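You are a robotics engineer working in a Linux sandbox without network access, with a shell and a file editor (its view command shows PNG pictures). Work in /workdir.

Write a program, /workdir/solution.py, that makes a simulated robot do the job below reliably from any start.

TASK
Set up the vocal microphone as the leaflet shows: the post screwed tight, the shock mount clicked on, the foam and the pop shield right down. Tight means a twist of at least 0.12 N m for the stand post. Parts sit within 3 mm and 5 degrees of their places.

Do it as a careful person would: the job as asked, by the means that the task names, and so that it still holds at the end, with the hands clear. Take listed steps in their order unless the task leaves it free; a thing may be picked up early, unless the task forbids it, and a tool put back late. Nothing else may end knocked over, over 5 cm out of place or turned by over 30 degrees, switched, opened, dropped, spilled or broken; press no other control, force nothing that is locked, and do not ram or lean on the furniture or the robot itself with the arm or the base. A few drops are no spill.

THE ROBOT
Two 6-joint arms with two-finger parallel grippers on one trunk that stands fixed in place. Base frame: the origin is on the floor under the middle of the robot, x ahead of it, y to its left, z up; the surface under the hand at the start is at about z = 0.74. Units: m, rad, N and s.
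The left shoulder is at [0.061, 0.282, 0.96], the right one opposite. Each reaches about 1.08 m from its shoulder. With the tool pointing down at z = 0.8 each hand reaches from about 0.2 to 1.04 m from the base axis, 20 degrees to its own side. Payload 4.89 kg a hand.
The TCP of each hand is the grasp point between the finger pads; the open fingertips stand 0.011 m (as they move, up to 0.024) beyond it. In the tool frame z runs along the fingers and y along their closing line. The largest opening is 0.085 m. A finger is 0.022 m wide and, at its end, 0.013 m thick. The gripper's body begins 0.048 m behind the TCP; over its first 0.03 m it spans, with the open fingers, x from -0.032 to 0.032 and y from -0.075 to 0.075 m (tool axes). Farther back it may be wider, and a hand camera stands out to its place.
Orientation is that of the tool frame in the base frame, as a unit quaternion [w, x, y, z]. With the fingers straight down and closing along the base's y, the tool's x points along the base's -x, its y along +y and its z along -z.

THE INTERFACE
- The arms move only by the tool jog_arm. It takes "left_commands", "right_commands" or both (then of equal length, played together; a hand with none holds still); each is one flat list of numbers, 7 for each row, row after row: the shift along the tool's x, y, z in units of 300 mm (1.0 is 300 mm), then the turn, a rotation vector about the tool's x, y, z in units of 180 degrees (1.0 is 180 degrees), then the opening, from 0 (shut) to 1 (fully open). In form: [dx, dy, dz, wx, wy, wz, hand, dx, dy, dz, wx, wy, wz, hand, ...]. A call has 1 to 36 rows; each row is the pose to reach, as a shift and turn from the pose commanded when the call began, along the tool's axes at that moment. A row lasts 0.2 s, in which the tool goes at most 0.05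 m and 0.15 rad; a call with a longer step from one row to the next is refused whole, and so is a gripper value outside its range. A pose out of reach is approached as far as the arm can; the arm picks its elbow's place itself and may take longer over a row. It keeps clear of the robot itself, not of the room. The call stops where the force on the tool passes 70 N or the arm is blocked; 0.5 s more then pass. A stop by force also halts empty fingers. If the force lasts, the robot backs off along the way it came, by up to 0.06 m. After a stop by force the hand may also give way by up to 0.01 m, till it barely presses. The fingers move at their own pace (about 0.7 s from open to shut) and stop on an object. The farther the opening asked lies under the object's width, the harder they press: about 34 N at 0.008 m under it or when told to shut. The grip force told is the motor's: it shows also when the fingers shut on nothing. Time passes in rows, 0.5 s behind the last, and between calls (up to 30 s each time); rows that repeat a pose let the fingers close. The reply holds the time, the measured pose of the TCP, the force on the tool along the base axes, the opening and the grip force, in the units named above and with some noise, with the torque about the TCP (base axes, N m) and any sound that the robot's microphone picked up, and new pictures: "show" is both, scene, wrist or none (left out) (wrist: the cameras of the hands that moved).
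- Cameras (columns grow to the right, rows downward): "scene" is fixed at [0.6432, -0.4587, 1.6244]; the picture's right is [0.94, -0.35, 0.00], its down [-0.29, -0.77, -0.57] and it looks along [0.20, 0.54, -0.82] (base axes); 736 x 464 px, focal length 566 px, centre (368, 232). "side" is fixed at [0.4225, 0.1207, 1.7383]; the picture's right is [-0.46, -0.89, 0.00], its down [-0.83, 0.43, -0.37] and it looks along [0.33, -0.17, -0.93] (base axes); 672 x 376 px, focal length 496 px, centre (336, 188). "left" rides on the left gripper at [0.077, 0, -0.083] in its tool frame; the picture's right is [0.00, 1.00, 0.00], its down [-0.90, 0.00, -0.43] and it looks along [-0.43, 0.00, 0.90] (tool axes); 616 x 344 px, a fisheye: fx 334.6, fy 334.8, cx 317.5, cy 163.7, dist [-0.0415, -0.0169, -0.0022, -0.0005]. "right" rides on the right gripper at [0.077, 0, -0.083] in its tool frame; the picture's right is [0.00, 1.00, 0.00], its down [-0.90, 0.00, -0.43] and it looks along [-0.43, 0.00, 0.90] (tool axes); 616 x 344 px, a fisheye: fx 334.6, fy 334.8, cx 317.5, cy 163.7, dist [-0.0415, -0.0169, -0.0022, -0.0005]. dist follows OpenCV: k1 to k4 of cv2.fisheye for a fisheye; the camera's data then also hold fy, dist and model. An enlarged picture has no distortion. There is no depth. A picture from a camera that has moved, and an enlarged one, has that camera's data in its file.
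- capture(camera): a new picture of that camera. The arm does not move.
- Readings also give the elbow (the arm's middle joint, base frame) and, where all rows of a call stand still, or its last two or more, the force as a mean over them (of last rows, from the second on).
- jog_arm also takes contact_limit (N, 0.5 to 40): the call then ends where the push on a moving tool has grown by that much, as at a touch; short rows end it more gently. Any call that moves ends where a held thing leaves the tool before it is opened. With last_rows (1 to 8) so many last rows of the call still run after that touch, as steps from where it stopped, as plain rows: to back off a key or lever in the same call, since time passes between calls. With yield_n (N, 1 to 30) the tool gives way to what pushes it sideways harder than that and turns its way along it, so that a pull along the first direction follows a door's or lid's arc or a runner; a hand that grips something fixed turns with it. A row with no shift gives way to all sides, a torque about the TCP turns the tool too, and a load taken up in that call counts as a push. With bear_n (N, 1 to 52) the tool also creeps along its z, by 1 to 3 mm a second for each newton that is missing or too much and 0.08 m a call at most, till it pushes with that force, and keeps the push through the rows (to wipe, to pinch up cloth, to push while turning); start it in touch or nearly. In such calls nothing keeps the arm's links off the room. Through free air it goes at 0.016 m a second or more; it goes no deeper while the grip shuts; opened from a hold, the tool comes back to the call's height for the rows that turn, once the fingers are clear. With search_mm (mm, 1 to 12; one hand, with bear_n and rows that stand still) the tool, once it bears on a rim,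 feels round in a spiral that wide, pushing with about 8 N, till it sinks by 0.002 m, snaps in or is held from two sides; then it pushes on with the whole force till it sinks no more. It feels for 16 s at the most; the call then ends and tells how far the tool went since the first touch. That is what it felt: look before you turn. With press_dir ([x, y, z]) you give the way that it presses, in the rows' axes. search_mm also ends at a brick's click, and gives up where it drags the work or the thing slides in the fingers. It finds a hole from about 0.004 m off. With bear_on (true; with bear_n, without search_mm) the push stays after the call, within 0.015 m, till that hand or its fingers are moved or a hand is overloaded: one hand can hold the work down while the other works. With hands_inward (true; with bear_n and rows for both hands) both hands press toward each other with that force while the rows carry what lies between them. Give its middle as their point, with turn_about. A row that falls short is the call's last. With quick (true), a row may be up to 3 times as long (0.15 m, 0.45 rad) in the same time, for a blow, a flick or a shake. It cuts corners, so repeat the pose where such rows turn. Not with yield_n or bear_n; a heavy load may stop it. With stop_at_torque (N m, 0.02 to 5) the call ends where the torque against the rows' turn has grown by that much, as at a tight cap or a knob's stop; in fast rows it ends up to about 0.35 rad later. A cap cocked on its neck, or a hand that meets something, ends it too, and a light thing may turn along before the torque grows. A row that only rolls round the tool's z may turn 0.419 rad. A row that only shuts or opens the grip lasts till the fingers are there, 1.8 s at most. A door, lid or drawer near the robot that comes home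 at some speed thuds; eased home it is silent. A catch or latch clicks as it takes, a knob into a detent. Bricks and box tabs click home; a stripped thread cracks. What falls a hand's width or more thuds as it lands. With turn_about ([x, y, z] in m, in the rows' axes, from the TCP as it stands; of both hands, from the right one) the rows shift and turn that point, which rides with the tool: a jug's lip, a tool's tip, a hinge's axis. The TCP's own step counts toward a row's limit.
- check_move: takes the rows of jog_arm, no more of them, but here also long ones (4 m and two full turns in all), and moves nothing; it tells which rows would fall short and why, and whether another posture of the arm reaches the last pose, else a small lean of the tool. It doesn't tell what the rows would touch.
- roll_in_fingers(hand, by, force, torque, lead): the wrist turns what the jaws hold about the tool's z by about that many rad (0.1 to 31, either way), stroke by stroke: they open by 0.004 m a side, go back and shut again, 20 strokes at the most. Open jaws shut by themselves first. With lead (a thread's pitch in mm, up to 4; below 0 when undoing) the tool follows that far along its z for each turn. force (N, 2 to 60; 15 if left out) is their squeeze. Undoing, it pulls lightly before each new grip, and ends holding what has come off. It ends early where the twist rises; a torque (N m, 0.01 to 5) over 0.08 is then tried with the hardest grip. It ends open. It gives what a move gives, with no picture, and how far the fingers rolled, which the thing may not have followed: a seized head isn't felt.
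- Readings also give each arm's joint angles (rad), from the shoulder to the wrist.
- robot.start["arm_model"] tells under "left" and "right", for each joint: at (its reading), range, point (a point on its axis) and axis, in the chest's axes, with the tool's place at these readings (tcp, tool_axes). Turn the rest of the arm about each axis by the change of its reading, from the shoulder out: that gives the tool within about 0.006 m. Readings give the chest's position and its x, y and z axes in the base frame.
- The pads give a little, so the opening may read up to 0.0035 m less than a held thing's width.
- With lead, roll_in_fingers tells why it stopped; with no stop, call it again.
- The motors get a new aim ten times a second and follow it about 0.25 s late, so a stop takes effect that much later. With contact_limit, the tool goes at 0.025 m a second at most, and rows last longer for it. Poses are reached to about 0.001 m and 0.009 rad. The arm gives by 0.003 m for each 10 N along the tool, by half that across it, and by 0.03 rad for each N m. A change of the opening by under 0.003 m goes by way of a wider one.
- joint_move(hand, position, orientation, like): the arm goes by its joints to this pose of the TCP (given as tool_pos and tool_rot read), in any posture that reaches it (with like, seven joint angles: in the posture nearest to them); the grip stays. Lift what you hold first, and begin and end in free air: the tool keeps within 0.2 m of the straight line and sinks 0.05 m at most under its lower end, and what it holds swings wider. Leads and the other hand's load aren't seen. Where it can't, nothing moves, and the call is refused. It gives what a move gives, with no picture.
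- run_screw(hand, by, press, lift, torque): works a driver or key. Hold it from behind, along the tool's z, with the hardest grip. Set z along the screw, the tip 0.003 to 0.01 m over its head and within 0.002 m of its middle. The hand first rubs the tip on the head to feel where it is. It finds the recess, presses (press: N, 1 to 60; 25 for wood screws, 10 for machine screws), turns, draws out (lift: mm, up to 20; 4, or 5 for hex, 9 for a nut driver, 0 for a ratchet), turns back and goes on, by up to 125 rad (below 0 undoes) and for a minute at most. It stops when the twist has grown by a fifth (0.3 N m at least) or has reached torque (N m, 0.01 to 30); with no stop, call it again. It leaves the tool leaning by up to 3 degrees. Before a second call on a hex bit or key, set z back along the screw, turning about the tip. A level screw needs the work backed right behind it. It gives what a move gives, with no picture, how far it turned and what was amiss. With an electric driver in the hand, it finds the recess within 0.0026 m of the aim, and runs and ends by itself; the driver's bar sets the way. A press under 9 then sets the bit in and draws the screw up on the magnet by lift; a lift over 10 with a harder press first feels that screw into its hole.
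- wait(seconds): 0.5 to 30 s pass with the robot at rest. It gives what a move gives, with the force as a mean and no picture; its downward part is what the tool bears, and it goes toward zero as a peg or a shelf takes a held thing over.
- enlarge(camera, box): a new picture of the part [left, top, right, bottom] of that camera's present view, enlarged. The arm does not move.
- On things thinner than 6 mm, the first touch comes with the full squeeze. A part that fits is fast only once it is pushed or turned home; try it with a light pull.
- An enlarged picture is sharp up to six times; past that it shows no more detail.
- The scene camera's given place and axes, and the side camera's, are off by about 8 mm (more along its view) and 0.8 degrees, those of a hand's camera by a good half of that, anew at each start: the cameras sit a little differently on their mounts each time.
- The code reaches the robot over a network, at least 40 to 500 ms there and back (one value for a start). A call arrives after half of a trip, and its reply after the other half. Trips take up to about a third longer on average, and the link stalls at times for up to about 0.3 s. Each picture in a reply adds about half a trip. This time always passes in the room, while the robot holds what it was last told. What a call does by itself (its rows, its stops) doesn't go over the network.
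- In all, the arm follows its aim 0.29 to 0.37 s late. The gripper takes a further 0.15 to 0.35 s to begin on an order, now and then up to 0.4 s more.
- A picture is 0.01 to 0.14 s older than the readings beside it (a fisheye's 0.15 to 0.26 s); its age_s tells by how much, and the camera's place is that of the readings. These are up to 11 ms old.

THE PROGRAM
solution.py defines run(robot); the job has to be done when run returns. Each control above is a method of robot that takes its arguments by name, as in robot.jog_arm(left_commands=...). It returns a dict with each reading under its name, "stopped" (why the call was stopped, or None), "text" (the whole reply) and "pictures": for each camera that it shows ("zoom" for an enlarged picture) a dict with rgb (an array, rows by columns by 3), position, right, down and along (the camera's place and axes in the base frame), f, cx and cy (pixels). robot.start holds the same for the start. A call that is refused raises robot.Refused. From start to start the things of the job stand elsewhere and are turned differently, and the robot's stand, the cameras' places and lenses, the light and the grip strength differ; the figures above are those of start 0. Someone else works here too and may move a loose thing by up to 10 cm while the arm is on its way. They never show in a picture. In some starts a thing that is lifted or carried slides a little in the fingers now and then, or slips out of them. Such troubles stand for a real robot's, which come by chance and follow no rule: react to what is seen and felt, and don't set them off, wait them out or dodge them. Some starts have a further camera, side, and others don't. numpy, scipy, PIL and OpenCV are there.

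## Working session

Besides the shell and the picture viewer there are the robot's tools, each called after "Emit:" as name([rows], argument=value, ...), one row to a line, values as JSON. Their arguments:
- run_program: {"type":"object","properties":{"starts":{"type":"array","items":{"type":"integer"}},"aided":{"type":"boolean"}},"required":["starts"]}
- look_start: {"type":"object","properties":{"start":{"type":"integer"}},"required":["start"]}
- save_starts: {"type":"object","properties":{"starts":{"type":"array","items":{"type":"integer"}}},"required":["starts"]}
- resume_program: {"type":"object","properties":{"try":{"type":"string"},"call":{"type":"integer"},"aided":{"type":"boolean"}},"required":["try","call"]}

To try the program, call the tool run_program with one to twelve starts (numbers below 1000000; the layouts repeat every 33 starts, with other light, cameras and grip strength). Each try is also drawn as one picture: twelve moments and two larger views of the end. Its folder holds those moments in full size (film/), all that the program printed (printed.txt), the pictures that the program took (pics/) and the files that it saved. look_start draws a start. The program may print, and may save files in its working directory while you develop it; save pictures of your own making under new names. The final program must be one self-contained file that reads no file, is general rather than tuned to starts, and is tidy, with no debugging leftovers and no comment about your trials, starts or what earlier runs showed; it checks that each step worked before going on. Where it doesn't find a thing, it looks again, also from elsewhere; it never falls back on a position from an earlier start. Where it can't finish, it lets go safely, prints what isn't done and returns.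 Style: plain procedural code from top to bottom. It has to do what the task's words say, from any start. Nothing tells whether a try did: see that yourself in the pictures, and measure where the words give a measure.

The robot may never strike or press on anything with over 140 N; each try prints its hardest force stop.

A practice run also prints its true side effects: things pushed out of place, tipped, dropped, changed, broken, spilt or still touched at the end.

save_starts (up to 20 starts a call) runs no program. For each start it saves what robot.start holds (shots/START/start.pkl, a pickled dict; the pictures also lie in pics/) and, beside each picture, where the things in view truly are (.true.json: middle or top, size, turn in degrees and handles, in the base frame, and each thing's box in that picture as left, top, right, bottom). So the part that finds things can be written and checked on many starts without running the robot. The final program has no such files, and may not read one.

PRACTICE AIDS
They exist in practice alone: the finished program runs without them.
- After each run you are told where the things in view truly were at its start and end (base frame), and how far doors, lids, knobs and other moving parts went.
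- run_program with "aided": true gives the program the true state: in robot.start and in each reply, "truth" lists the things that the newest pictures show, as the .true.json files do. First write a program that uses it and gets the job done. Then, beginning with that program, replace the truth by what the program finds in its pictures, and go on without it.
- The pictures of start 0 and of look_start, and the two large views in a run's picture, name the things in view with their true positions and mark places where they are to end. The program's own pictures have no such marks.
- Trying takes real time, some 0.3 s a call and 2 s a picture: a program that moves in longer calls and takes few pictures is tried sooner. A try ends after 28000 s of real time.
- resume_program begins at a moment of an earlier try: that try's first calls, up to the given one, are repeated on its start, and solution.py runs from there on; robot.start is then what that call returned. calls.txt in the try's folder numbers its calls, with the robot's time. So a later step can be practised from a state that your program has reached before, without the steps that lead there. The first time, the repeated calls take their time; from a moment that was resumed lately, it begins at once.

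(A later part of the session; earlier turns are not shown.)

```bash
cd /workdir; cat src/d_see.py src/e_fit.py src/f_search.py src/g_clutter.py
```

```text
# ---------------------------------------------------------------- pictures

def make_view(picture, hand, blockers):
    """A hand camera's picture with its pose as told, and a mask of where the robot's hands don't cover it."""
    axes = Rotation.from_matrix(np.c_[picture['right'], picture['down'], picture['along']]).as_matrix()
    told, rgb = frame_of(picture['position'], axes), np.asarray(picture['rgb'], np.uint8)
    view = SimpleNamespace(hand=hand, told=told, frame=told, focal=picture['f'], blockers=blockers, rgb=rgb,
                           centre=np.array([picture['cx'], picture['cy']]) - 0.5,
                           tone=np.log(rgb.astype(np.float32) + 20), mask=np.ones(rgb.shape[:2], np.float32))
    for corners in map(corners_of, blockers):
        if to_local(told, corners)[:, 2].min() > 0.01:
            cv2.fillConvexPoly(view.mask, cv2.convexHull(project(view, corners).astype(np.int32)), 0)
    view.mask = cv2.erode(view.mask, np.ones((9, 9), np.uint8))
    return view


def project(view, points):
    local = to_local(view.frame, points)
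    return (view.centre + view.focal * local[..., :2] / np.maximum(local[..., 2:], 1e-3)).astype(np.float32)


def in_picture(view, pixels, border=2):
    return ((pixels > border) & (pixels < np.array(view.rgb.shape[1::-1]) - 1 - border)).all(-1)


def sample(image, pixels):
    flat = pixels.reshape(-1, 2)
    padded = np.resize(flat, (len(flat) // 4096 + 1, 4096, 2))
    values = cv2.remap(image, padded, None, cv2.INTER_LINEAR, borderMode=cv2.BORDER_CONSTANT)
    return values.reshape(-1, *image.shape[2:])[:len(flat)].reshape(*pixels.shape[:-1], *image.shape[2:])


def best_peaks(profiles, weights=1):
    """The place (with its fraction) and the height of the best local maximum in each row."""
    middle = profiles[:, 1:-1]
    peaks = (middle >= profiles[:, :-2]) & (middle > profiles[:, 2:])
    rows, k = np.arange(len(profiles)), (middle * peaks * weights).argmax(1) + 1
    before, top, after = (profiles[rows, k + d] for d in (-1, 0, 1))
    fraction = np.clip(0.5 * (before - after) / np.minimum(before - 2 * top + after, -1e-9), -0.5, 0.5)
    return k + fraction, top * peaks[rows, k - 1]


# ---------------------------------------------------------------- calibration on the board

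def find_board(views):
    """The board's rough pose: the rectangle that is bluer than the wood around it."""
    step = 4 * MM
    plane = lattice(*(np.arange(a, b, step) for a, b in zip(WORK_LOW, WORK_HIGH)), [BOARD_TOP])[:, :, 0]
    total, count = 0, 1e-3
    for view in views:
        pixels = project(view, plane)
        seen = sample(view.mask, pixels)
        total = total + seen * np.clip(sample(view.tone[..., 2] - view.tone[..., 0], pixels), -0.5, 0.1)
        count = count + seen
    blue = np.where(count > 0.5, total / count, -0.4).astype(np.float32)
    patch, found = lattice(*[np.arange(-72, 73) * step] * 2, [0])[:, :, 0], []
    for yaw in np.arange(-44, 45, 2) * DEGREE:
        beyond = (np.abs(to_local(spun(yaw), patch)[..., :2]) - BOARD_HALF).max(-1)
        kernel = np.where(beyond < 0, 1.0 * (beyond > -0.03), -0.85 * (beyond < 0.03))
        score = cv2.filter2D(blue, -1, kernel / np.abs(kernel).sum(), borderType=cv2.BORDER_REPLICATE)
        found.append((score.max(), yaw, score.argmax()))
    _, yaw, place = max(found)
    return motion(plane.reshape(-1, 3)[place], UP * yaw)


def grid_offsets(view, ridges, board, reach):
    """Points on the board's grid lines, their normals, and how far off the picture shows the lines."""
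    marks = lattice(np.arange(-3, 4) * GRID_PITCH, np.arange(-0.1625, 0.17, 0.025), [0]).reshape(-1, 3)
    points = to_world(board, np.r_[marks, marks[:, [1, 0, 2]]])
    across = np.repeat(board[:3, :2].T, len(marks), axis=0)
    lengthwise = np.cross(across, UP)
    offsets = np.arange(-reach, reach, 0.3 * MM)
    pixels = project(view, points[:, None, None] + across[:, None, None] * offsets[:, None, None]
                     + lengthwise[:, None, None] * np.linspace(-0.01, 0.01, 21)[:, None])
    strips = sample(ridges, pixels)
    profiles = strips.mean(2)
    place, height = best_peaks(profiles)
    plain = (strips.std(2).max(1) < 0.016) & (profiles.min(1) > -0.014)
    good = in_picture(view, pixels).all((1, 2)) & plain & (height > 0.004) & (height < 0.028)
    normals = unit(np.cross(lengthwise, points - view.frame[:3, 3]))
    errors = (offsets[0] + place * 0.3 * MM) * (normals * across).sum(1)
    return points[good], normals[good], errors[good]


def correct(cell, view):
    view.frame = frame_of(cell.offset[view.hand]) @ view.told @ cell.mounting[view.hand]


def calibrate(cell, views):
    """Solves for the board's pose, each camera's mounting and each arm's offset.
    Returns how many stretches of grid line each camera has matched."""
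    rough = find_board(views)
    ridges = []
    for view in views:
        grey = view.tone.mean(2)
        ridges.append(np.clip(cv2.GaussianBlur(grey, (0, 0), 0.8) - cv2.GaussianBlur(grey, (0, 0), 2.5), -0.03, 0.03))
    # Unknowns: board x, y, yaw; for each hand its offset, camera shift and camera turn; the same for each view.
    spread = np.r_[0.02, 0.02, 0.05, np.tile([2, 2, 4, 5, 5, 10, 8, 8, 8], 2) * MM,
                   np.tile([0.2, 0.2, 0.2, 0.7, 0.7, 0.7], len(views)) * MM]
    first = dict(left=3, right=12)
    x = np.zeros(len(spread))

    def apply():
        cell.board = rough @ motion((x[0], x[1], 0), UP * x[2])
        for hand, i in first.items():
            cell.offset[hand], cell.mounting[hand] = x[i:i + 3], motion(x[i + 3:i + 6], x[i + 6:i + 9])
        for k, view in enumerate(views):
            correct(cell, view)
            view.frame = view.frame @ motion(*x[21 + 6 * k:27 + 6 * k].reshape(2, 3))

    for reach in np.array([16, 16, 10, 6, 4, 3, 3]) * MM:
        apply()
        rows, errors, hands = [], [], []
        for k, view in enumerate(views):
            points, normals, error = grid_offsets(view, ridges[k], cell.board, reach)
            row, i, axes = np.zeros((len(points), len(x))), first[view.hand], view.frame[:3, :3]
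            camera = np.c_[normals @ axes, np.cross(points - view.frame[:3, 3], normals) @ axes]
            row[:, :2] = normals @ rough[:3, :2]
            row[:, 2] = np.cross(points - cell.board[:3, 3], normals)[:, 2]
            row[:, i:i + 9], row[:, 21 + 6 * k:27 + 6 * k] = -np.c_[normals, camera], -camera
            rows.append(row)
            errors.append(error)
            hands += [view.hand] * len(points)
        rows, errors, step = np.concatenate(rows), np.concatenate(errors), np.zeros(len(x))
        for scale in reach / np.array([2, 4, 8, 12]):
            weighted = rows.T / (scale ** 2 + (errors - rows @ step) ** 2)
            step = np.linalg.solve(weighted @ rows + np.diag(spread ** -2), weighted @ errors - x / spread ** 2)
        x = x + step
    apply()
    matched = np.array(hands)[np.abs(errors - rows @ step) < 0.3 * MM]
    return {hand: (matched == hand).sum() for hand in SIDE}


def ground_at(cell, points):
    """The height of the table or the board under each point."""
    on_board = (np.abs(to_local(cell.board, points)[..., :2]) < BOARD_HALF).all(-1)
    return np.where(on_board, BOARD_TOP, TABLE_TOP)


# ---------------------------------------------------------------- fitting a shape to pictures

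def clear_edges(view, shape, others, spacing):
    """The shape's edge points and normals that lie in the picture with nothing in front."""
    eye = view.frame[:3, 3]
    middle = np.mean([to_world(piece.frame, piece.middle) for piece in shape], axis=0)
    if not in_picture(view, project(view, middle), -0.3 * view.focal):
        return np.zeros((0, 3)), np.zeros((0, 3))
    points, normals = visible_edges(shape, eye, spacing)
    clear = in_picture(view, project(view, points), 8)
    clear[clear] = ray_gap(view.blockers + others, points[clear], eye, 3 * MM) > 1.5 * MM
    return points[clear], normals[clear]


def edge_offsets(view, points, normals, reach):
    """How far along each normal the picture shows an edge, and how plain (0 to 1) that edge is."""
    sight = points - view.frame[:3, 3]
    pixel = norm(sight, axis=1).mean() / view.focal
    step = max(0.6 * pixel, reach / 12)
    count = int(reach / step) + 5
    offsets = np.arange(-count, count + 1) * step
    aside = np.cross(normals, unit(sight)) * max(1.5 * pixel, 0.4 * MM)
    line = points[:, None] + normals[:, None] * offsets[:, None]
    strips = sample(view.tone, project(view, line + aside[:, None] * np.array([-1, 0, 1])[:, None, None, None]))
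    slopes = norm(ndimage.gaussian_filter1d(strips.mean(0), 1.2, axis=1, order=1, mode='nearest'), axis=2)
    drift = ndimage.gaussian_filter1d(norm(strips[2] - strips[0], axis=2), 1.2, axis=1, mode='nearest')
    place, height = best_peaks(slopes, np.exp(-(offsets[1:-1] / reach) ** 2))
    drift = drift[np.arange(len(place)), np.round(place).astype(int)]
    return offsets[0] + place * step, height ** 2 / (height ** 2 + (0.25 * drift) ** 2 + 0.02 ** 2)


def fit(views, shape, pose, others, pivot, spread, reach):
    """Moves a shape until its edges lie on those of the pictures. It may stray from its first
    pose by about spread (three shifts, three turns) along the axes of the pivot frame.
    Returns the pose, the share of its edges that the pictures confirm, and their number."""
    x, start, spread = np.zeros(6), pose, np.array(spread)
    for rounds, stage in enumerate(np.geomspace(reach, 1.2 * MM, 7)):
        if rounds % 3 == 0:
            edges = [(view, *clear_edges(view, placed(shape, pose), others, 3 * MM)) for view in views]
            edges = [(view, to_local(pose, p), n @ pose[:3, :3]) for view, p, n in edges if len(p) > 5]
        if not edges:
            return start, 0.0, 0
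        rows, errors, weights, slack = [], [], [], []
        for view, points, normals in edges:
            points, normals = to_world(pose, points), normals @ pose[:3, :3].T
            error, weight = edge_offsets(view, points, normals, stage)
            normals = normals @ pivot[:3, :3]
            rows.append(np.c_[normals, np.cross(to_local(pivot, points), normals)])
            errors.append(error)
            weights.append(weight)
            slack.append(np.full(len(error), 0.5 * MM + 0.5 * norm(pose[:3, 3] - view.frame[:3, 3]) / view.focal))
        rows, errors, weights, slack = map(np.concatenate, (rows, errors, weights, slack))
        step = np.zeros(6)
        for scale in stage / np.array([1.5, 3, 3]):
            weighted = rows.T * weights / (1 + ((errors - rows @ step) / scale) ** 2) ** 2 / (1.5 * MM) ** 2
            step = np.linalg.solve(weighted @ rows + np.diag(spread ** -2), weighted @ errors - x / spread ** 2)
        x = x + step
        pose = pivot @ motion(x[:3], x[3:]) @ inv(pivot) @ start
    return pose, np.mean(weights * (np.abs(errors - rows @ step) < slack)), len(errors)

# ---------------------------------------------------------------- searching for a part

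FREE = [0.02, 0.02, 0.02, 0.3, 0.3, 0.3]
FLAT = [0.02, 0.02, 1e-5, 1e-5, 1e-5, 0.3]


def add_search_maps(view):
    """Adds how well each pixel suits each kind of surface, and where edges of eight directions lie near."""
    tone, sharp = cv2.GaussianBlur(view.tone, (0, 0), 2), cv2.GaussianBlur(view.tone, (0, 0), 1)
    red, green, blue = cv2.split(tone - np.median(tone[::8, ::8], axis=(0, 1)) / 2)
    grey = tone.mean(2)
    light = grey - np.percentile(grey[::8, ::8], 75)
    neutral = np.clip((0.7 - np.ptp([red, green, blue], axis=0)) / 0.2, 0, 1)
    busy = cv2.morphologyEx(sharp.mean(2), cv2.MORPH_GRADIENT, np.ones((15, 15)))
    tints = dict(orange=np.clip((tone[..., 0] - tone[..., 1] - 0.35) / 0.2, 0, 1),
                 dark=np.clip((-light - 0.25) / 0.25, 0, 1) * neutral,
                 metal=np.clip((busy - 0.1) / 0.15, 0, 1) * np.clip((light + 1.1) / 0.3, 0, 1) * neutral)
    view.tints = {name: np.float32(np.dstack([tint * view.mask, view.mask])) for name, tint in tints.items()}
    dx, dy = (np.array(cv2.split(cv2.Sobel(sharp, -1, *order, scale=1 / 8))) for order in ((1, 0), (0, 1)))
    xx, xy, yy = (dx * dx).sum(0), (dx * dy).sum(0), (dy * dy).sum(0)
    strengths = [np.uint8(127 * ((xx * c * c + 2 * xy * c * s + yy * s * s) / (xx + yy + 0.03 ** 2)) ** 3)
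                 for c, s, _ in np.float32(level_directions(16)[:8])]
    view.edges = {}
    for radius in (2, 4):
        disc = cv2.getStructuringElement(cv2.MORPH_ELLIPSE, (2 * radius + 1, 2 * radius + 1))
        near = np.float32([cv2.dilate(strength, disc) for strength in strengths])
        view.edges[radius] = np.pad(np.int8((near - 0.6 * near.mean(0)) * view.mask), ((0, 0), (1, 1), (1, 1)))


def outline_templates(piece, count):
    """A turned piece's edge points and normals as seen from every tenth degree off its axis."""
    templates = []
    for angle in np.clip(np.arange(19) * 10, 1, 179) * DEGREE:
        eye = piece.middle + 0.4 * np.array([np.sin(angle), 0, np.cos(angle)])
        points, normals = visible_edges(placed([piece], inv(piece.frame)), eye, 2 * MM)
        pick = np.linspace(0, len(points) - 1, count).astype(int)
        templates.append(np.r_[points[pick], points[pick] + MM * normals[pick]] - piece.middle)
    return np.float32(templates)


def match(views, radius, templates, centres, axes):
    """Scores many guesses of a turned piece's centre and axis against the pictures' edges."""
    total, count, half = np.zeros(len(centres)), np.full(len(centres), 1.5), templates.shape[1] // 2
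    for view in views:
        seen, edges = sample(view.mask, project(view, centres)) > 0.5, view.edges[radius]
        for chunk in np.array_split(np.flatnonzero(seen), len(centres) // 4000 + 1):
            centre, z = np.float32(to_local(view.frame, centres[chunk])), np.float32(axes[chunk] @ view.frame[:3, :3])
            y = unit(np.cross(centre, z))
            angle = np.arccos(np.clip(-(unit(centre) * z).sum(1), -1, 1))
            local = templates[np.round(angle / (10 * DEGREE)).astype(int)] @ np.stack([np.cross(y, z), y, z], 1)
            local += centre[:, None]
            u, v = (local[..., k] / local[..., 2] * np.float32(view.focal) for k in (0, 1))
            way = np.round(np.arctan2(v[:, half:] - v[:, :half], u[:, half:] - u[:, :half]) * (8 / np.pi)).astype(int)
            col = np.clip(u[:, :half] + np.float32(view.centre[0] + 1.5), 0, edges.shape[2] - 1).astype(int)
            row = np.clip(v[:, :half] + np.float32(view.centre[1] + 1.5), 0, edges.shape[1] - 1).astype(int)
            total[chunk] += edges[way & 7, row, col].mean(1)
        count += seen
    return total / count


def guesses(cell, views, part, axes, gaps, others):
    """Centres and axes for a part's main piece at which the pictures show its colour,
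    with its lowest point within the gaps above the ground."""
    piece = part.shape[0]
    radii, heights = (piece.outline - [0, part.tint_at]).T
    drops = -(np.outer(axes[:, 2], heights) - np.outer(np.sqrt(1 - axes[:, 2] ** 2), radii)).min(1)
    levels = np.arange(TABLE_TOP + drops.min() + gaps[0], BOARD_TOP + drops.max() + gaps[1] + 5 * MM, 5 * MM)
    spots = lattice(*(np.arange(a, b, 5 * MM) for a, b in zip(WORK_LOW, WORK_HIGH)), levels).reshape(-1, 3)
    sums = sum(sample(view.tints[part.tint], project(view, spots)) for view in views)
    votes = np.minimum(sums[:, 0] / (sums[:, 1] + 1), 0.75)
    spots, votes = spots[votes > 0.55], votes[votes > 0.55]
    free = distance_to(others, spots) > 4 * MM
    spots, votes = spots[free], votes[free]
    gap = np.float32(spots[:, 2] - ground_at(cell, spots))[:, None] - np.float32(drops)
    pairs = np.flatnonzero((gap > gaps[0]) & (gap < gaps[1]))
    i, j = np.divmod(pairs[::len(pairs) // 1200000 + 1], len(axes))
    return spots[i] + axes[j] * (piece.middle[2] - part.tint_at), axes[j], votes[i]


def best_guesses(views, piece, centres, axes, votes):
    """The few best distinct guesses, each sharpened by a local search, as frames of the piece."""
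    keep = np.argsort(-match(views, 4, outline_templates(piece, 14), centres, axes) * votes)[:15000]
    centres, axes, templates = centres[keep], axes[keep], outline_templates(piece, 48)
    scores = match(views, 4, templates, centres, axes) * votes[keep]
    least, rng, frames = 0.6 * max(scores.max(), 0), np.random.default_rng(0), []
    while len(frames) < 5 and scores.max() > least:
        centre, axis = centres[scores.argmax()], axes[scores.argmax()]
        scores[(norm(centres - centre, axis=1) < 0.015) & (axes @ axis > 0.85)] = 0
        for size in (1, 0.7, 0.4, 0.25):
            shifts, leans = rng.normal(size=(2, 300, 3)) * size * (np.arange(300) > 0)[:, None]
            near, ways = centre + shifts * 2.5 * MM, unit(axis + leans * 0.08)
            local = match(views, 2, templates, near, ways)
            centre, axis = near[local.argmax()], ways[local.argmax()]
        frames.append((local.max(), along_axis(centre, axis) @ frame_of(-piece.middle)))
    frames.sort(key=lambda entry: -entry[0])
    return [frame for score, frame in frames[:3] if score > 0.75 * frames[0][0]]


def best_spin(views, part, frame):
    """The part's pose from that of its main piece: spun until its mark lies on the pictures' edges."""
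    poses = np.array([frame @ spun(angle * DEGREE) @ inv(part.shape[0].frame) for angle in range(360)])
    marks = poses @ part.mark.frame @ frame_of(part.mark.middle)
    return poses[match(views, 2, outline_templates(part.mark, 48), marks[:, :3, 3], marks[:, :3, 2]).argmax()]


def settle(cell, views, part, pose, others, reach):
    """Fits a loose part; one that stands about upright on the ground is set quite upright."""
    pivot = pose @ frame_of(to_world(part.shape[0].frame, part.shape[0].middle))
    pose, share, count = fit(views, part.shape, pose, others, pivot, FREE, reach)
    foot = np.r_[pose[:2, 3], ground_at(cell, pose[:3, 3])]
    if part is not SHIELD and tilt_of(pose) < 4 * DEGREE and abs(pose[2, 3] - foot[2]) < 3 * MM:
        pose = motion(foot, UP * np.arctan2(pose[1, 0], pose[0, 0]))
        pose, share, count = fit(views, part.shape, pose, others, pose, FLAT, 2 * MM)
    return pose, share, count


def search(cell, views, part, others):
    """Looks for a part all over the table: as it usually stands, lying, leaning, and on top of something."""
    piece, best, ways = part.shape[0], (None, 0.0, 0), directions(400)
    usual = (level_directions(24), (0.138, 0.150)) if part is SHIELD else (UP[None], (-3 * MM, 3 * MM))
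    lying, resting = (np.abs(ways[:, 2]) < 0.25) | (np.abs(ways[:, 2]) > 0.95), (-3 * MM, 6 * MM)
    for axes, gaps in (usual, (ways[lying], resting), (ways[~lying], resting), (ways[lying], (6 * MM, 0.06))):
        centres, axes, votes = guesses(cell, views, part, axes, gaps, others)
        for frame in best_guesses(views, piece, centres, axes, votes) if len(votes) else []:
            pose = frame @ inv(piece.frame)
            if part.mark:
                pose = best_spin(views, part, fit(views, [piece], pose, others, frame, FREE, 3 * MM)[0] @ piece.frame)
            best = max(best, settle(cell, views, part, pose, others, 3 * MM), key=lambda entry: entry[1])
        if best[1] > part.sure:
            break
    return best

# ---------------------------------------------------------------- other things on the table

def triangulate_features(views):
    """Points at which at least three pictures show the same feature."""
    sift, found = cv2.SIFT_create(2500, contrastThreshold=0.02), []
    for view in views:
        marks, looks = sift.detectAndCompute(cv2.cvtColor(view.rgb, cv2.COLOR_RGB2GRAY), np.uint8(view.mask))
        if marks:
            rays = np.c_[(cv2.KeyPoint_convert(marks) - view.centre) / view.focal, np.ones(len(marks))]
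            found.append((view.frame[:3, 3], unit(rays) @ view.frame[:3, :3].T, unit(np.sqrt(looks))))
    points, sources = [], []
    for pair, ((eye, rays, looks), (eye2, rays2, looks2)) in enumerate(combinations(found, 2)):
        aside = np.abs(unit(np.cross(rays, eye2 - eye)) @ rays2.T)
        likeness = np.where(aside < 0.004, looks @ looks2.T, 0)
        i, j = np.arange(len(rays)), likeness.argmax(1)
        normals = np.cross(rays, rays2[j])
        depth = (np.cross(eye2 - eye, rays2[j]) * normals).sum(1) / (normals * normals).sum(1)
        good = (likeness[i, j] > 0.88) & (likeness.argmax(0)[j] == i) & (norm(normals, axis=1) > 0.15) & (depth > 0.1)
        points.append((eye + rays * depth[:, None])[good])
        sources += [pair] * good.sum()
    points, sources = np.concatenate(points), np.array(sources)
    return points[[len(set(sources[near])) >= 3 for near in cKDTree(points).query_ball_point(points, 3 * MM)]]


def thinned(points, spacing):
    return points[np.unique(np.round(points / spacing), axis=0, return_index=True)[1]]


def find_clutter(cell, views):
    """Points that fill the things which are no parts of the job, and the board's edge."""
    points = thinned(triangulate_features(views), 8 * MM)
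    height = points[:, 2] - ground_at(cell, points)
    keep = (height > 5 * MM) & (height < 0.3) & (distance_to(standing_shapes(cell), points) > 0.012)
    points, low = points[keep], height[keep] < 0.015
    bodies = points[~low][(cdist(points[~low], points[~low]) < 0.06).sum(1) >= 4]
    i, j = np.nonzero(cdist(bodies, bodies) < 0.1)
    skin = thinned(np.linspace(bodies[i], bodies[j], 7).reshape(-1, 3), 0.01)
    # What stands taller than the synthesiser is a sheet whose top the pictures may have missed.
    tops = np.where(skin[:, 2] > TABLE_TOP + 0.14, TABLE_TOP + 0.27, skin[:, 2])
    columns = np.linspace(skin * [1, 1, 0] + UP * TABLE_TOP, skin * [1, 1, 0] + np.outer(tops, UP), 20)
    corners = to_world(cell.board, np.c_[BOARD_HALF * [[1, 1], [1, -1], [-1, -1], [-1, 1]], np.zeros(4)])
    return np.concatenate([points[low], thinned(np.r_[skin, columns.reshape(-1, 3)], 0.015),
                           np.linspace(corners, np.roll(corners, 1, 0), 60).reshape(-1, 3)])
```

```bash
cd /workdir; cat src/h_move.py src/i_look.py src/j_grasp.py
```

```text
# ---------------------------------------------------------------- what stands where

def holder_of(cell, part):
    return next((hand for hand in SIDE if cell.held[hand] and cell.held[hand].part is part), None)


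def standing_shapes(cell, leave_out=()):
    """The pieces of the parts that are in no hand, and the pop shield's holder."""
    return cell.fixtures + [piece for part in PARTS if part.name in cell.poses and part.name not in leave_out
                            for piece in placed(part.shape, cell.poses[part.name])]


def tool_of(cell, hand):
    w, x, y, z = cell.reading[f'{hand}_tool_rot']
    return frame_of(cell.offset[hand] + cell.reading[f'{hand}_tool_pos'], Rotation.from_quat([x, y, z, w]).as_matrix())


def bare_hand(opening):
    return fingers(opening) + HOUSING + CAMERA_BOX


def hand_shape(cell, hand):
    """The gripper and what it holds, in the tool frame."""
    held = cell.held[hand]
    return bare_hand(cell.reading[f'{hand}_opening']) + (placed(held.part.shape, held.pose) if held else [])


def surroundings(cell, hand=None, leave_out=()):
    """What an arm has to keep off; the other arm counts only where the hand is named."""
    points, balls = [cell.clutter, surface_points(standing_shapes(cell, leave_out))], np.zeros((1, 3))
    if hand:
        tool = tool_of(cell, OTHER[hand])
        points.append(surface_points(placed(hand_shape(cell, OTHER[hand]), tool), 0.012))
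        balls = arm_balls(arm_chain(OTHER[hand], joints_for(OTHER[hand], tool))[1])
    return SimpleNamespace(tree=cKDTree(np.concatenate(points)), balls=balls)


def clearance(cell, around, hand, tool, shape):
    """How far the arm, with this shape at its end, stays from the things around and from the ground."""
    joints = joints_for(hand, tool)
    if joint_margin(joints) < 0:
        return np.array([-1.0, -1.0])
    balls, pieces = arm_balls(arm_chain(hand, joints)[1]), placed(shape, tool)
    gaps = [around.tree.query(balls, distance_upper_bound=0.2)[0].min() - 0.07, cdist(balls, around.balls).min() - 0.14,
            distance_to(pieces, around.balls).min() - 0.07, 0.05]
    for piece in pieces:
        near = around.tree.query_ball_point(to_world(piece.frame, piece.middle), norm(piece.half) + 0.05)
        if near:
            gaps.append(distance_to([piece], around.tree.data[near]).min())
    corners = np.concatenate([corners_of(piece) for piece in pieces])
    return np.array([min(gaps), min((corners[:, 2] - ground_at(cell, corners)).min(), balls[:, 2].min() - 0.81)])


# ---------------------------------------------------------------- moving

def jog(cell, hand, tools, **options):
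    """Plays tool poses as rows, and makes sure that the hand still holds what it held."""
    back = inv(tool_of(cell, hand))
    rows = [np.r_[(back @ tool)[:3, 3] / 0.3, turn_of(back @ tool) / np.pi, cell.opening[hand] / FULL_OPENING]
            for tool in tools]
    reply = cell.robot.jog_arm(**{f'{hand}_commands': np.concatenate(rows).tolist()}, **options)
    cell.reading.update(reply)
    for side, held in cell.held.items():
        if held and cell.reading[f'{side}_opening'] < held.width / 2:
            cell.held[side] = None
            raise Trouble(f'the {held.part.name} has slipped out of the fingers')
    return reply


def follow(cell, hand, tools, **options):
    for first in range(0, len(tools), 32):
        reply = jog(cell, hand, tools[first:first + 32], **options)
        if reply['stopped']:
            break
    return reply


def slide(cell, hand, goal, step=0.03, **options):
    """Moves the tool along a straight line."""
    start = tool_of(cell, hand)
    shift, turn = to_local(start, goal[:3, 3]), turn_of(inv(start) @ goal)
    count = int(max(norm(shift) / step, norm(turn) / 0.1)) + 1
    return follow(cell, hand, [start @ motion(shift * k / count, turn * k / count) for k in range(1, count + 1)],
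                  **options)


def slide_exactly(cell, hand, goal, point=(0, 0, 0), **options):
    """Slides to a pose, and corrects until a point of the tool frame is right within a third of a millimetre."""
    for _ in range(4):
        reply = slide(cell, hand, goal, **options)
        error = inv(goal) @ tool_of(cell, hand)
        miss = norm(to_world(error, np.array(point)) - point)
        if reply['stopped']:
            raise Trouble(f'the {hand} hand has touched something: {reply["stopped"]}')
        if miss < 0.35 * MM and norm(turn_of(error)) < 0.005:
            break
        options = {}
    if miss > 3 * MM:
        raise Trouble(f'the {hand} hand falls short of its goal')


def set_opening(cell, hand, opening):
    cell.opening[hand] = min(opening, FULL_OPENING)
    jog(cell, hand, [tool_of(cell, hand)] * 2)


def joint_path(hand, stops):
    """Tool poses, a row apart, on the way through some sets of joint angles."""
    tools = []
    for start, end in zip(stops, stops[1:]):
        probes = [arm_chain(hand, joints)[0] for joints in np.linspace(start, end, 9)]
        pace = max(max(norm((b - a)[:3, 3]) / 0.04, norm(turn_of(inv(a) @ b)) / 0.125) for a, b in zip(probes, probes[1:]))
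        tools += [arm_chain(hand, joints)[0] for joints in np.linspace(start, end, int(8 * pace) + 2)[1:]]
    return tools


def plan_path(cell, hand, goal):
    """A free way to the goal: straight, over the top, or by a random detour. None if there is none."""
    around, shape, start = surroundings(cell, hand), hand_shape(cell, hand), tool_of(cell, hand)
    ends = [joints_for(hand, tool) for tool in (start, goal)]
    room = [clearance(cell, around, hand, tool, shape).min() for tool in (start, goal)]

    def roomy(tool):
        # Less room is accepted only close to an end that has less itself.
        away = [norm((tool - end)[:3, 3]) + 0.1 * norm(turn_of(inv(end) @ tool)) for end in (start, goal)]
        return clearance(cell, around, hand, tool, shape).min() > min(0.03, *(np.array(room) + np.array(away) / 8 - 3 * MM))

    detours = [[]] + [[joints_for(hand, raised(start, a)), joints_for(hand, raised(goal, b))]
                      for a, b in sorted(product((0, 0.06, 0.13, 0.22), repeat=2), key=sum)[1:]]
    for size in np.linspace(0.1, 0.5, 120):
        detours.append([end + (cell.rng.normal(size=6) * [0.7, 0.7, 1, 1, 1, 1.5] - [0, 0.7, 0, 0, 0, 0]) * size
                        for end in ends])
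    for detour in detours:
        if all(joint_margin(joints) > 0 and roomy(arm_chain(hand, joints)[0]) for joints in detour):
            tools = joint_path(hand, [ends[0], *detour, ends[1]])
            if all(map(roomy, tools[2::4] + tools[::4] + tools[1::2])):
                return tools
    return None


def travel(cell, hand, goal, path=None):
    path = path or plan_path(cell, hand, goal)
    if path is None:
        raise Trouble(f'the {hand} arm has no free way')
    reply = follow(cell, hand, path)
    if reply['stopped'] or norm((tool_of(cell, hand) - goal)[:3, 3]) > 0.015:
        raise Trouble(f'the {hand} arm did not arrive: {reply["stopped"]}')


def park(cell, hand):
    goal = motion((0.42, 0.5 * SIDE[hand], 1.15), (0, np.pi, 0))
    if norm((tool_of(cell, hand) - goal)[:3, 3]) > 0.02:
        travel(cell, hand, goal)

# ---------------------------------------------------------------- looking

# For the left hand: where the camera is, what it looks at, and its heading in degrees.
SURVEY = [((0.72, 0.00, 1.17), (0.86, 0.16), 60), ((0.62, 0.16, 1.17), (0.70, 0.16), 10),
          ((0.50, -0.04, 1.14), (0.78, 0.02), -20), ((0.50, 0.28, 1.14), (0.76, 0.08), -35),
          ((0.74, 0.36, 1.14), (0.76, 0.06), -90), ((0.76, 0.12, 1.18), (0.80, 0.08), -160)]


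def viewing_pose(eye, target, side):
    """The tool pose whose camera, on the given side of the hand, sees the target clear of the fingers."""
    along = unit(target - eye)
    y = unit(cross(along, side))
    z = np.cos(0.28) * along + np.sin(0.28) * cross(y, along)
    return frame_of(eye, np.array([cross(y, z), y, z]).T) @ frame_of(-CAMERA_AT)


def look(cell, hand, target, radius):
    """An enlarged picture, from where the hand is, of the space around a point."""
    lens, tool = cell.lens[hand], tool_of(cell, hand)
    local = to_local(tool @ lens.frame, target)
    middle = lens.centre + lens.focal * np.arccos(unit(local)[2]) * unit(local[:2])
    half = np.clip(lens.focal * np.arctan(radius / norm(local)), 35, lens.size[1] / 2 - 2)
    middle = np.clip(middle, half + 1, lens.size - half - 1)
    reply = cell.robot.enlarge(camera=hand, box=np.r_[middle - half, middle + half].astype(int).tolist())
    blockers = [placed(fingers(cell.reading[f'{side}_opening']) + HOUSING + CAMERA_BOX * (side != hand),
                       tool_of(cell, side)) for side in SIDE]
    view = make_view(reply['pictures']['zoom'], hand, sum(blockers, []))
    correct(cell, view)
    return view


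def survey(cell, shift):
    """Pictures of the table from many sides, by each hand that is empty; the shift moves what they aim at."""
    views = []
    for hand in ('right', 'left'):
        if cell.held[hand]:
            continue
        park(cell, OTHER[hand])
        set_opening(cell, hand, FULL_OPENING)
        mirror = np.array([1, SIDE[hand], 1])
        for eye, target, heading in SURVEY:
            eye = (eye + np.array([0, shift[1], 0.02 * any(shift)])) * mirror + [0, 0.03, 0]
            target = np.r_[np.add(target, shift), BOARD_TOP] * mirror + [0, 0.03, 0]
            goal = viewing_pose(eye, target, -spun(heading * DEGREE)[:3, 0] * mirror)
            path = plan_path(cell, hand, goal) if joint_margin(joints_for(hand, goal)) > 0.02 else None
            if path:
                travel(cell, hand, goal, path)
                views.append(look(cell, hand, target, 0.68 * norm(target - eye)))
        park(cell, hand)
    return views


def seat_of(cell, part):
    return cell.poses[part.on.name] @ part.seat


def move_stack(cell, pose):
    """Gives the base a new pose, and with it all that sits on it."""
    change = pose @ inv(cell.poses[BASE.name])
    for part in [BASE] + cell.fitted:
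        cell.poses[part.name] = change @ cell.poses[part.name]


def fit_on_seat(cell, views, part):
    """The best fit of a part on or somewhat above its seat."""
    seat, others = seat_of(cell, part), standing_shapes(cell, [part.name])
    spread, best = [1.5 * MM, 1.5 * MM, 5 * MM, 0.04, 0.04, 0.04], (None, 0.0, 0)
    for height in np.arange(0, part.depth, 6 * MM):
        start = seat @ frame_of(UP * height)
        found = fit(views, part.shape, start, others, start, spread, 8 * MM if part is SHIELD else 4 * MM)
        best = max(best, found, key=lambda entry: entry[1])
        if best[1] > part.sure + 0.15:
            break
    return best


def find_parts(cell, views, current):
    """Finds the base and the loose parts anew. The current part may have come to sit on its place."""
    for view in views:
        add_search_maps(view)
    fitted = [part.name for part in cell.fitted]
    loose = [part for part in PARTS if part.name not in fitted and not holder_of(cell, part)]
    for number, part in enumerate(loose):
        others = standing_shapes(cell, [later.name for later in loose[number:]] + fitted * (part is BASE))
        pose, share, count = None, 0, 0
        if part is current and part.on.name in cell.poses:
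            pose, share, count = fit_on_seat(cell, views, part)
        if share < part.sure and part.name in cell.poses:
            pose, share, count = settle(cell, views, part, cell.poses[part.name], others, 4 * MM)
        if share < part.sure:
            pose, share, count = search(cell, views, part, others)
        print('DEBUG found', part.name, None if pose is None else (pose[:3, 3].round(4), round(tilt_of(pose) / DEGREE)), round(share, 2), count)
        if share < 0.85 * part.sure or count < 100:
            cell.missing.add(part.name)
            continue
        cell.missing.discard(part.name)
        if part is BASE and cell.fitted:
            move_stack(cell, pose)
        cell.poses[part.name] = pose


def look_around(cell, current):
    """Surveys the table, again from elsewhere if need be, until the base and the current part are found."""
    views = []
    for shift in ((0, 0), (0.06, 0.14), (-0.1, 0.07)):
        views = views[-12:] + survey(cell, shift)
        if not cell.calibrated:
            cell.calibrated = min(calibrate(cell, views).values()) > 150
            if not cell.calibrated:
                continue
        find_parts(cell, views, current)
        if not len(cell.clutter):
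            if SHIELD.name in cell.poses and tilt_of(cell.poses[SHIELD.name]) < 8 * DEGREE:
                cell.fixtures = placed([block((0, 0, 10.5), (26, 32, 21))], cell.poses[SHIELD.name])
            cell.clutter = find_clutter(cell, views)
        if not cell.missing & {BASE.name, current.name}:
            return
    raise Trouble(f'could not find the {" or the ".join(sorted(cell.missing)) or "board"}')


def watch(cell, hand, target, across):
    """Brings a hand's camera to a clear side view of a point, if it can along the given direction."""
    around, options = surroundings(cell, hand), []
    now = joints_for(hand, tool_of(cell, hand))
    set_opening(cell, hand, FULL_OPENING)
    for way, rise, distance, side in product(level_directions(24), (0.25, 0.5, 0.75), (0.23, 0.3, 0.38), (UP, -UP)):
        eye = target + distance * (np.cos(rise) * way + np.sin(rise) * UP)
        tool = viewing_pose(eye, target, side)
        joints = joints_for(hand, tool)
        if joint_margin(joints) > 0.1:
            cost = 2 * rise + 4 * distance - 1.5 * abs(way @ across) + 0.08 * norm(joints - now) + 0.1 * cell.rng.random()
            options.append((cost, eye, tool))
    for _, eye, tool in sorted(options, key=lambda option: option[0]):
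        sight = np.linspace(target, eye, 30)
        sight = sight[norm((sight - target)[:, :2], axis=1) > 0.042]
        if around.tree.query(sight)[0].min() > 0.011 and (clearance(cell, around, hand, tool, hand_shape(cell, hand)) > [0.035, 0.07]).all():
            path = plan_path(cell, hand, tool)
            if path:
                return travel(cell, hand, tool, path)
    raise Trouble(f'the {hand} hand finds no place to watch from')

# ---------------------------------------------------------------- picking a part up

PICK_ROOM, RELEASE_ROOM, APPROACH, HOVER = 0.02, 0.011, 0.07, 0.035


def spins_of(part):
    """Turns about its axis that leave a part as it is."""
    return [spun(angle * DEGREE) for angle in range(0, 360, 180 if part is SHIELD else 15)]


def cheapest(cell, around, hand, choices, shape):
    """Of several series of tool poses, the least cramped one's cost and number."""
    ranked = []
    for number, tools in enumerate(choices):
        joints = [joints_for(hand, tool) for tool in tools]
        margin = min(map(joint_margin, joints))
        if margin > 0.03:
            ranked.append((2 * np.exp(-margin / 0.15) + 0.1 * abs(joints[0][5]) + 0.3 * abs(joints[0][4] - np.pi / 2), number))
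    best = (np.inf, None)
    for cost, number in sorted(ranked):
        if cost > best[0]:
            break
        gaps = np.min([clearance(cell, around, hand, tool, shape) for tool in choices[number]], axis=0)
        if gaps.min() > 2 * MM:
            best = min(best, (cost + np.exp(-gaps / [0.012, 0.004]) @ [6, 2], number))
    return best


def best_placing(cell, around, hand, part, grasp, width):
    """The cost and the spin at which a part, held by this grasp, is best put on its seat."""
    seat, spins = seat_of(cell, part), spins_of(part)
    choices = [(tool, raised(tool, part.depth + HOVER), backed(tool, APPROACH))
               for tool in (seat @ spin @ grasp for spin in spins)]
    cost, number = cheapest(cell, around, hand, choices, bare_hand(width + RELEASE_ROOM))
    return cost, None if number is None else spins[number]


def around_seat(cell, part):
    return surroundings(cell, leave_out=[part.name] + [part.on.name] * (part.on is not BASE))


def grasps_for(part):
    """Tool poses in a part's frame that touch neither it nor what it goes on, with their costs and widths."""
    solid, grasps = part.shape + placed(part.on.shape, inv(part.seat)), []
    for way in part.grips:
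        points = surface_points(bare_hand(way.width + 2 * MM), 4 * MM)
        for pitch, stand_off in product(np.unique(np.r_[way.pitches, -way.pitches]), way.stand_offs):
            grasp = backed(spun(way.facing) @ motion(UP * way.height, (0, np.pi + pitch, 0)), stand_off)
            if distance_to(solid, to_world(grasp, points)).min() > 0:
                grasps.append((way.cost + abs(pitch) + 60 * (stand_off - way.stand_offs[0]), grasp, way.width))
    return grasps


def choose_grasp(cell, part):
    """The hand, the spin, the grasp and its width that suit both the picking and the placing best."""
    pose, spins, best = cell.poses[part.name], spins_of(part), (np.inf, None)
    here, there = surroundings(cell, leave_out=[part.name]), around_seat(cell, part)
    options = [(cost + cell.doubt * cell.rng.random(), hand, grasp, width)
               for cost, grasp, width in grasps_for(part) for hand in SIDE]
    for cost, hand, grasp, width in sorted(options, key=lambda option: option[0]):
        if cost > best[0]:
            break
        choices = [(tool, backed(tool, APPROACH / 2), backed(tool, APPROACH), raised(tool, 0.06))
                   for tool in (pose @ spin @ grasp for spin in spins)]
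        picking, number = cheapest(cell, here, hand, choices, bare_hand(width + PICK_ROOM) + fingers(width))
        if cost + picking < best[0]:
            total = cost + picking + best_placing(cell, there, hand, part, grasp, width)[0]
            best = min(best, (total, (hand, spins[number], grasp, width)), key=lambda entry: entry[0])
    if best[1] is None:
        raise Trouble(f'no hand can get at the {part.name}')
    print('DEBUG grasp', part.name, best[1][0], 'cost', round(best[0], 2), 'pitch', round(180 - tilt_of(best[1][2]) / DEGREE))
    return best[1]


def check_loose(cell, hand, part):
    """Looks at a loose part from close by and refines its pose."""
    pose = cell.poses[part.name]
    middle = to_world(pose @ part.shape[0].frame, part.shape[0].middle)
    lean = 1e-5 if tilt_of(pose) < 1e-3 else 0.02
    pose, share, count = fit([look(cell, hand, middle, 0.09)], part.shape, pose, standing_shapes(cell, [part.name]),
                             frame_of(middle), [4 * MM, 4 * MM, lean / 20, lean, lean, 4 * lean], 5 * MM)
    print('DEBUG close', part.name, ((pose - cell.poses[part.name])[:3, 3] / MM).round(1), round(share, 2), count)
    if share < 0.4:
        raise Trouble(f'the {part.name} is no longer where it was')
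    cell.poses[part.name] = pose


def pick_up(cell, part):
    if part is not SHIELD:
        pose = cell.poses[part.name]
        cell.poses[part.name] = along_axis(pose[:3, 3], pose[:3, 2])
    hand, spin, grasp, width = choose_grasp(cell, part)
    park(cell, OTHER[hand])
    set_opening(cell, hand, width + PICK_ROOM)
    travel(cell, hand, backed(cell.poses[part.name] @ spin @ grasp, APPROACH))
    check_loose(cell, hand, part)
    goal = cell.poses[part.name] @ spin @ grasp
    slide_exactly(cell, hand, goal, step=6 * MM, contact_limit=4)
    set_opening(cell, hand, 0)
    if not -5 * MM < cell.reading[f'{hand}_opening'] - width < 2.5 * MM:
        raise Trouble(f'the fingers did not close well on the {part.name}')
    cell.held[hand] = SimpleNamespace(part=part, pose=inv(grasp), width=width, origin=goal)
    del cell.poses[part.name]
    slide(cell, hand, raised(goal, 0.06), step=0.015)
    return hand


def let_go(cell, hand):
    """Opens the fingers a little and draws the hand back."""
    held, tool = cell.held[hand], tool_of(cell, hand)
    if held:
        cell.poses[held.part.name], cell.held[hand] = tool @ held.pose, None
    set_opening(cell, hand, cell.reading[f'{hand}_opening'] + RELEASE_ROOM)
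    slide(cell, hand, backed(tool, APPROACH), step=0.015)


def put_back(cell, hand):
    """Sets what the hand holds down where it was taken from."""
    origin = cell.held[hand].origin
    travel(cell, hand, raised(origin, 0.06))
    slide(cell, hand, raised(origin, -2 * MM), step=3 * MM, contact_limit=3)
    let_go(cell, hand)
```

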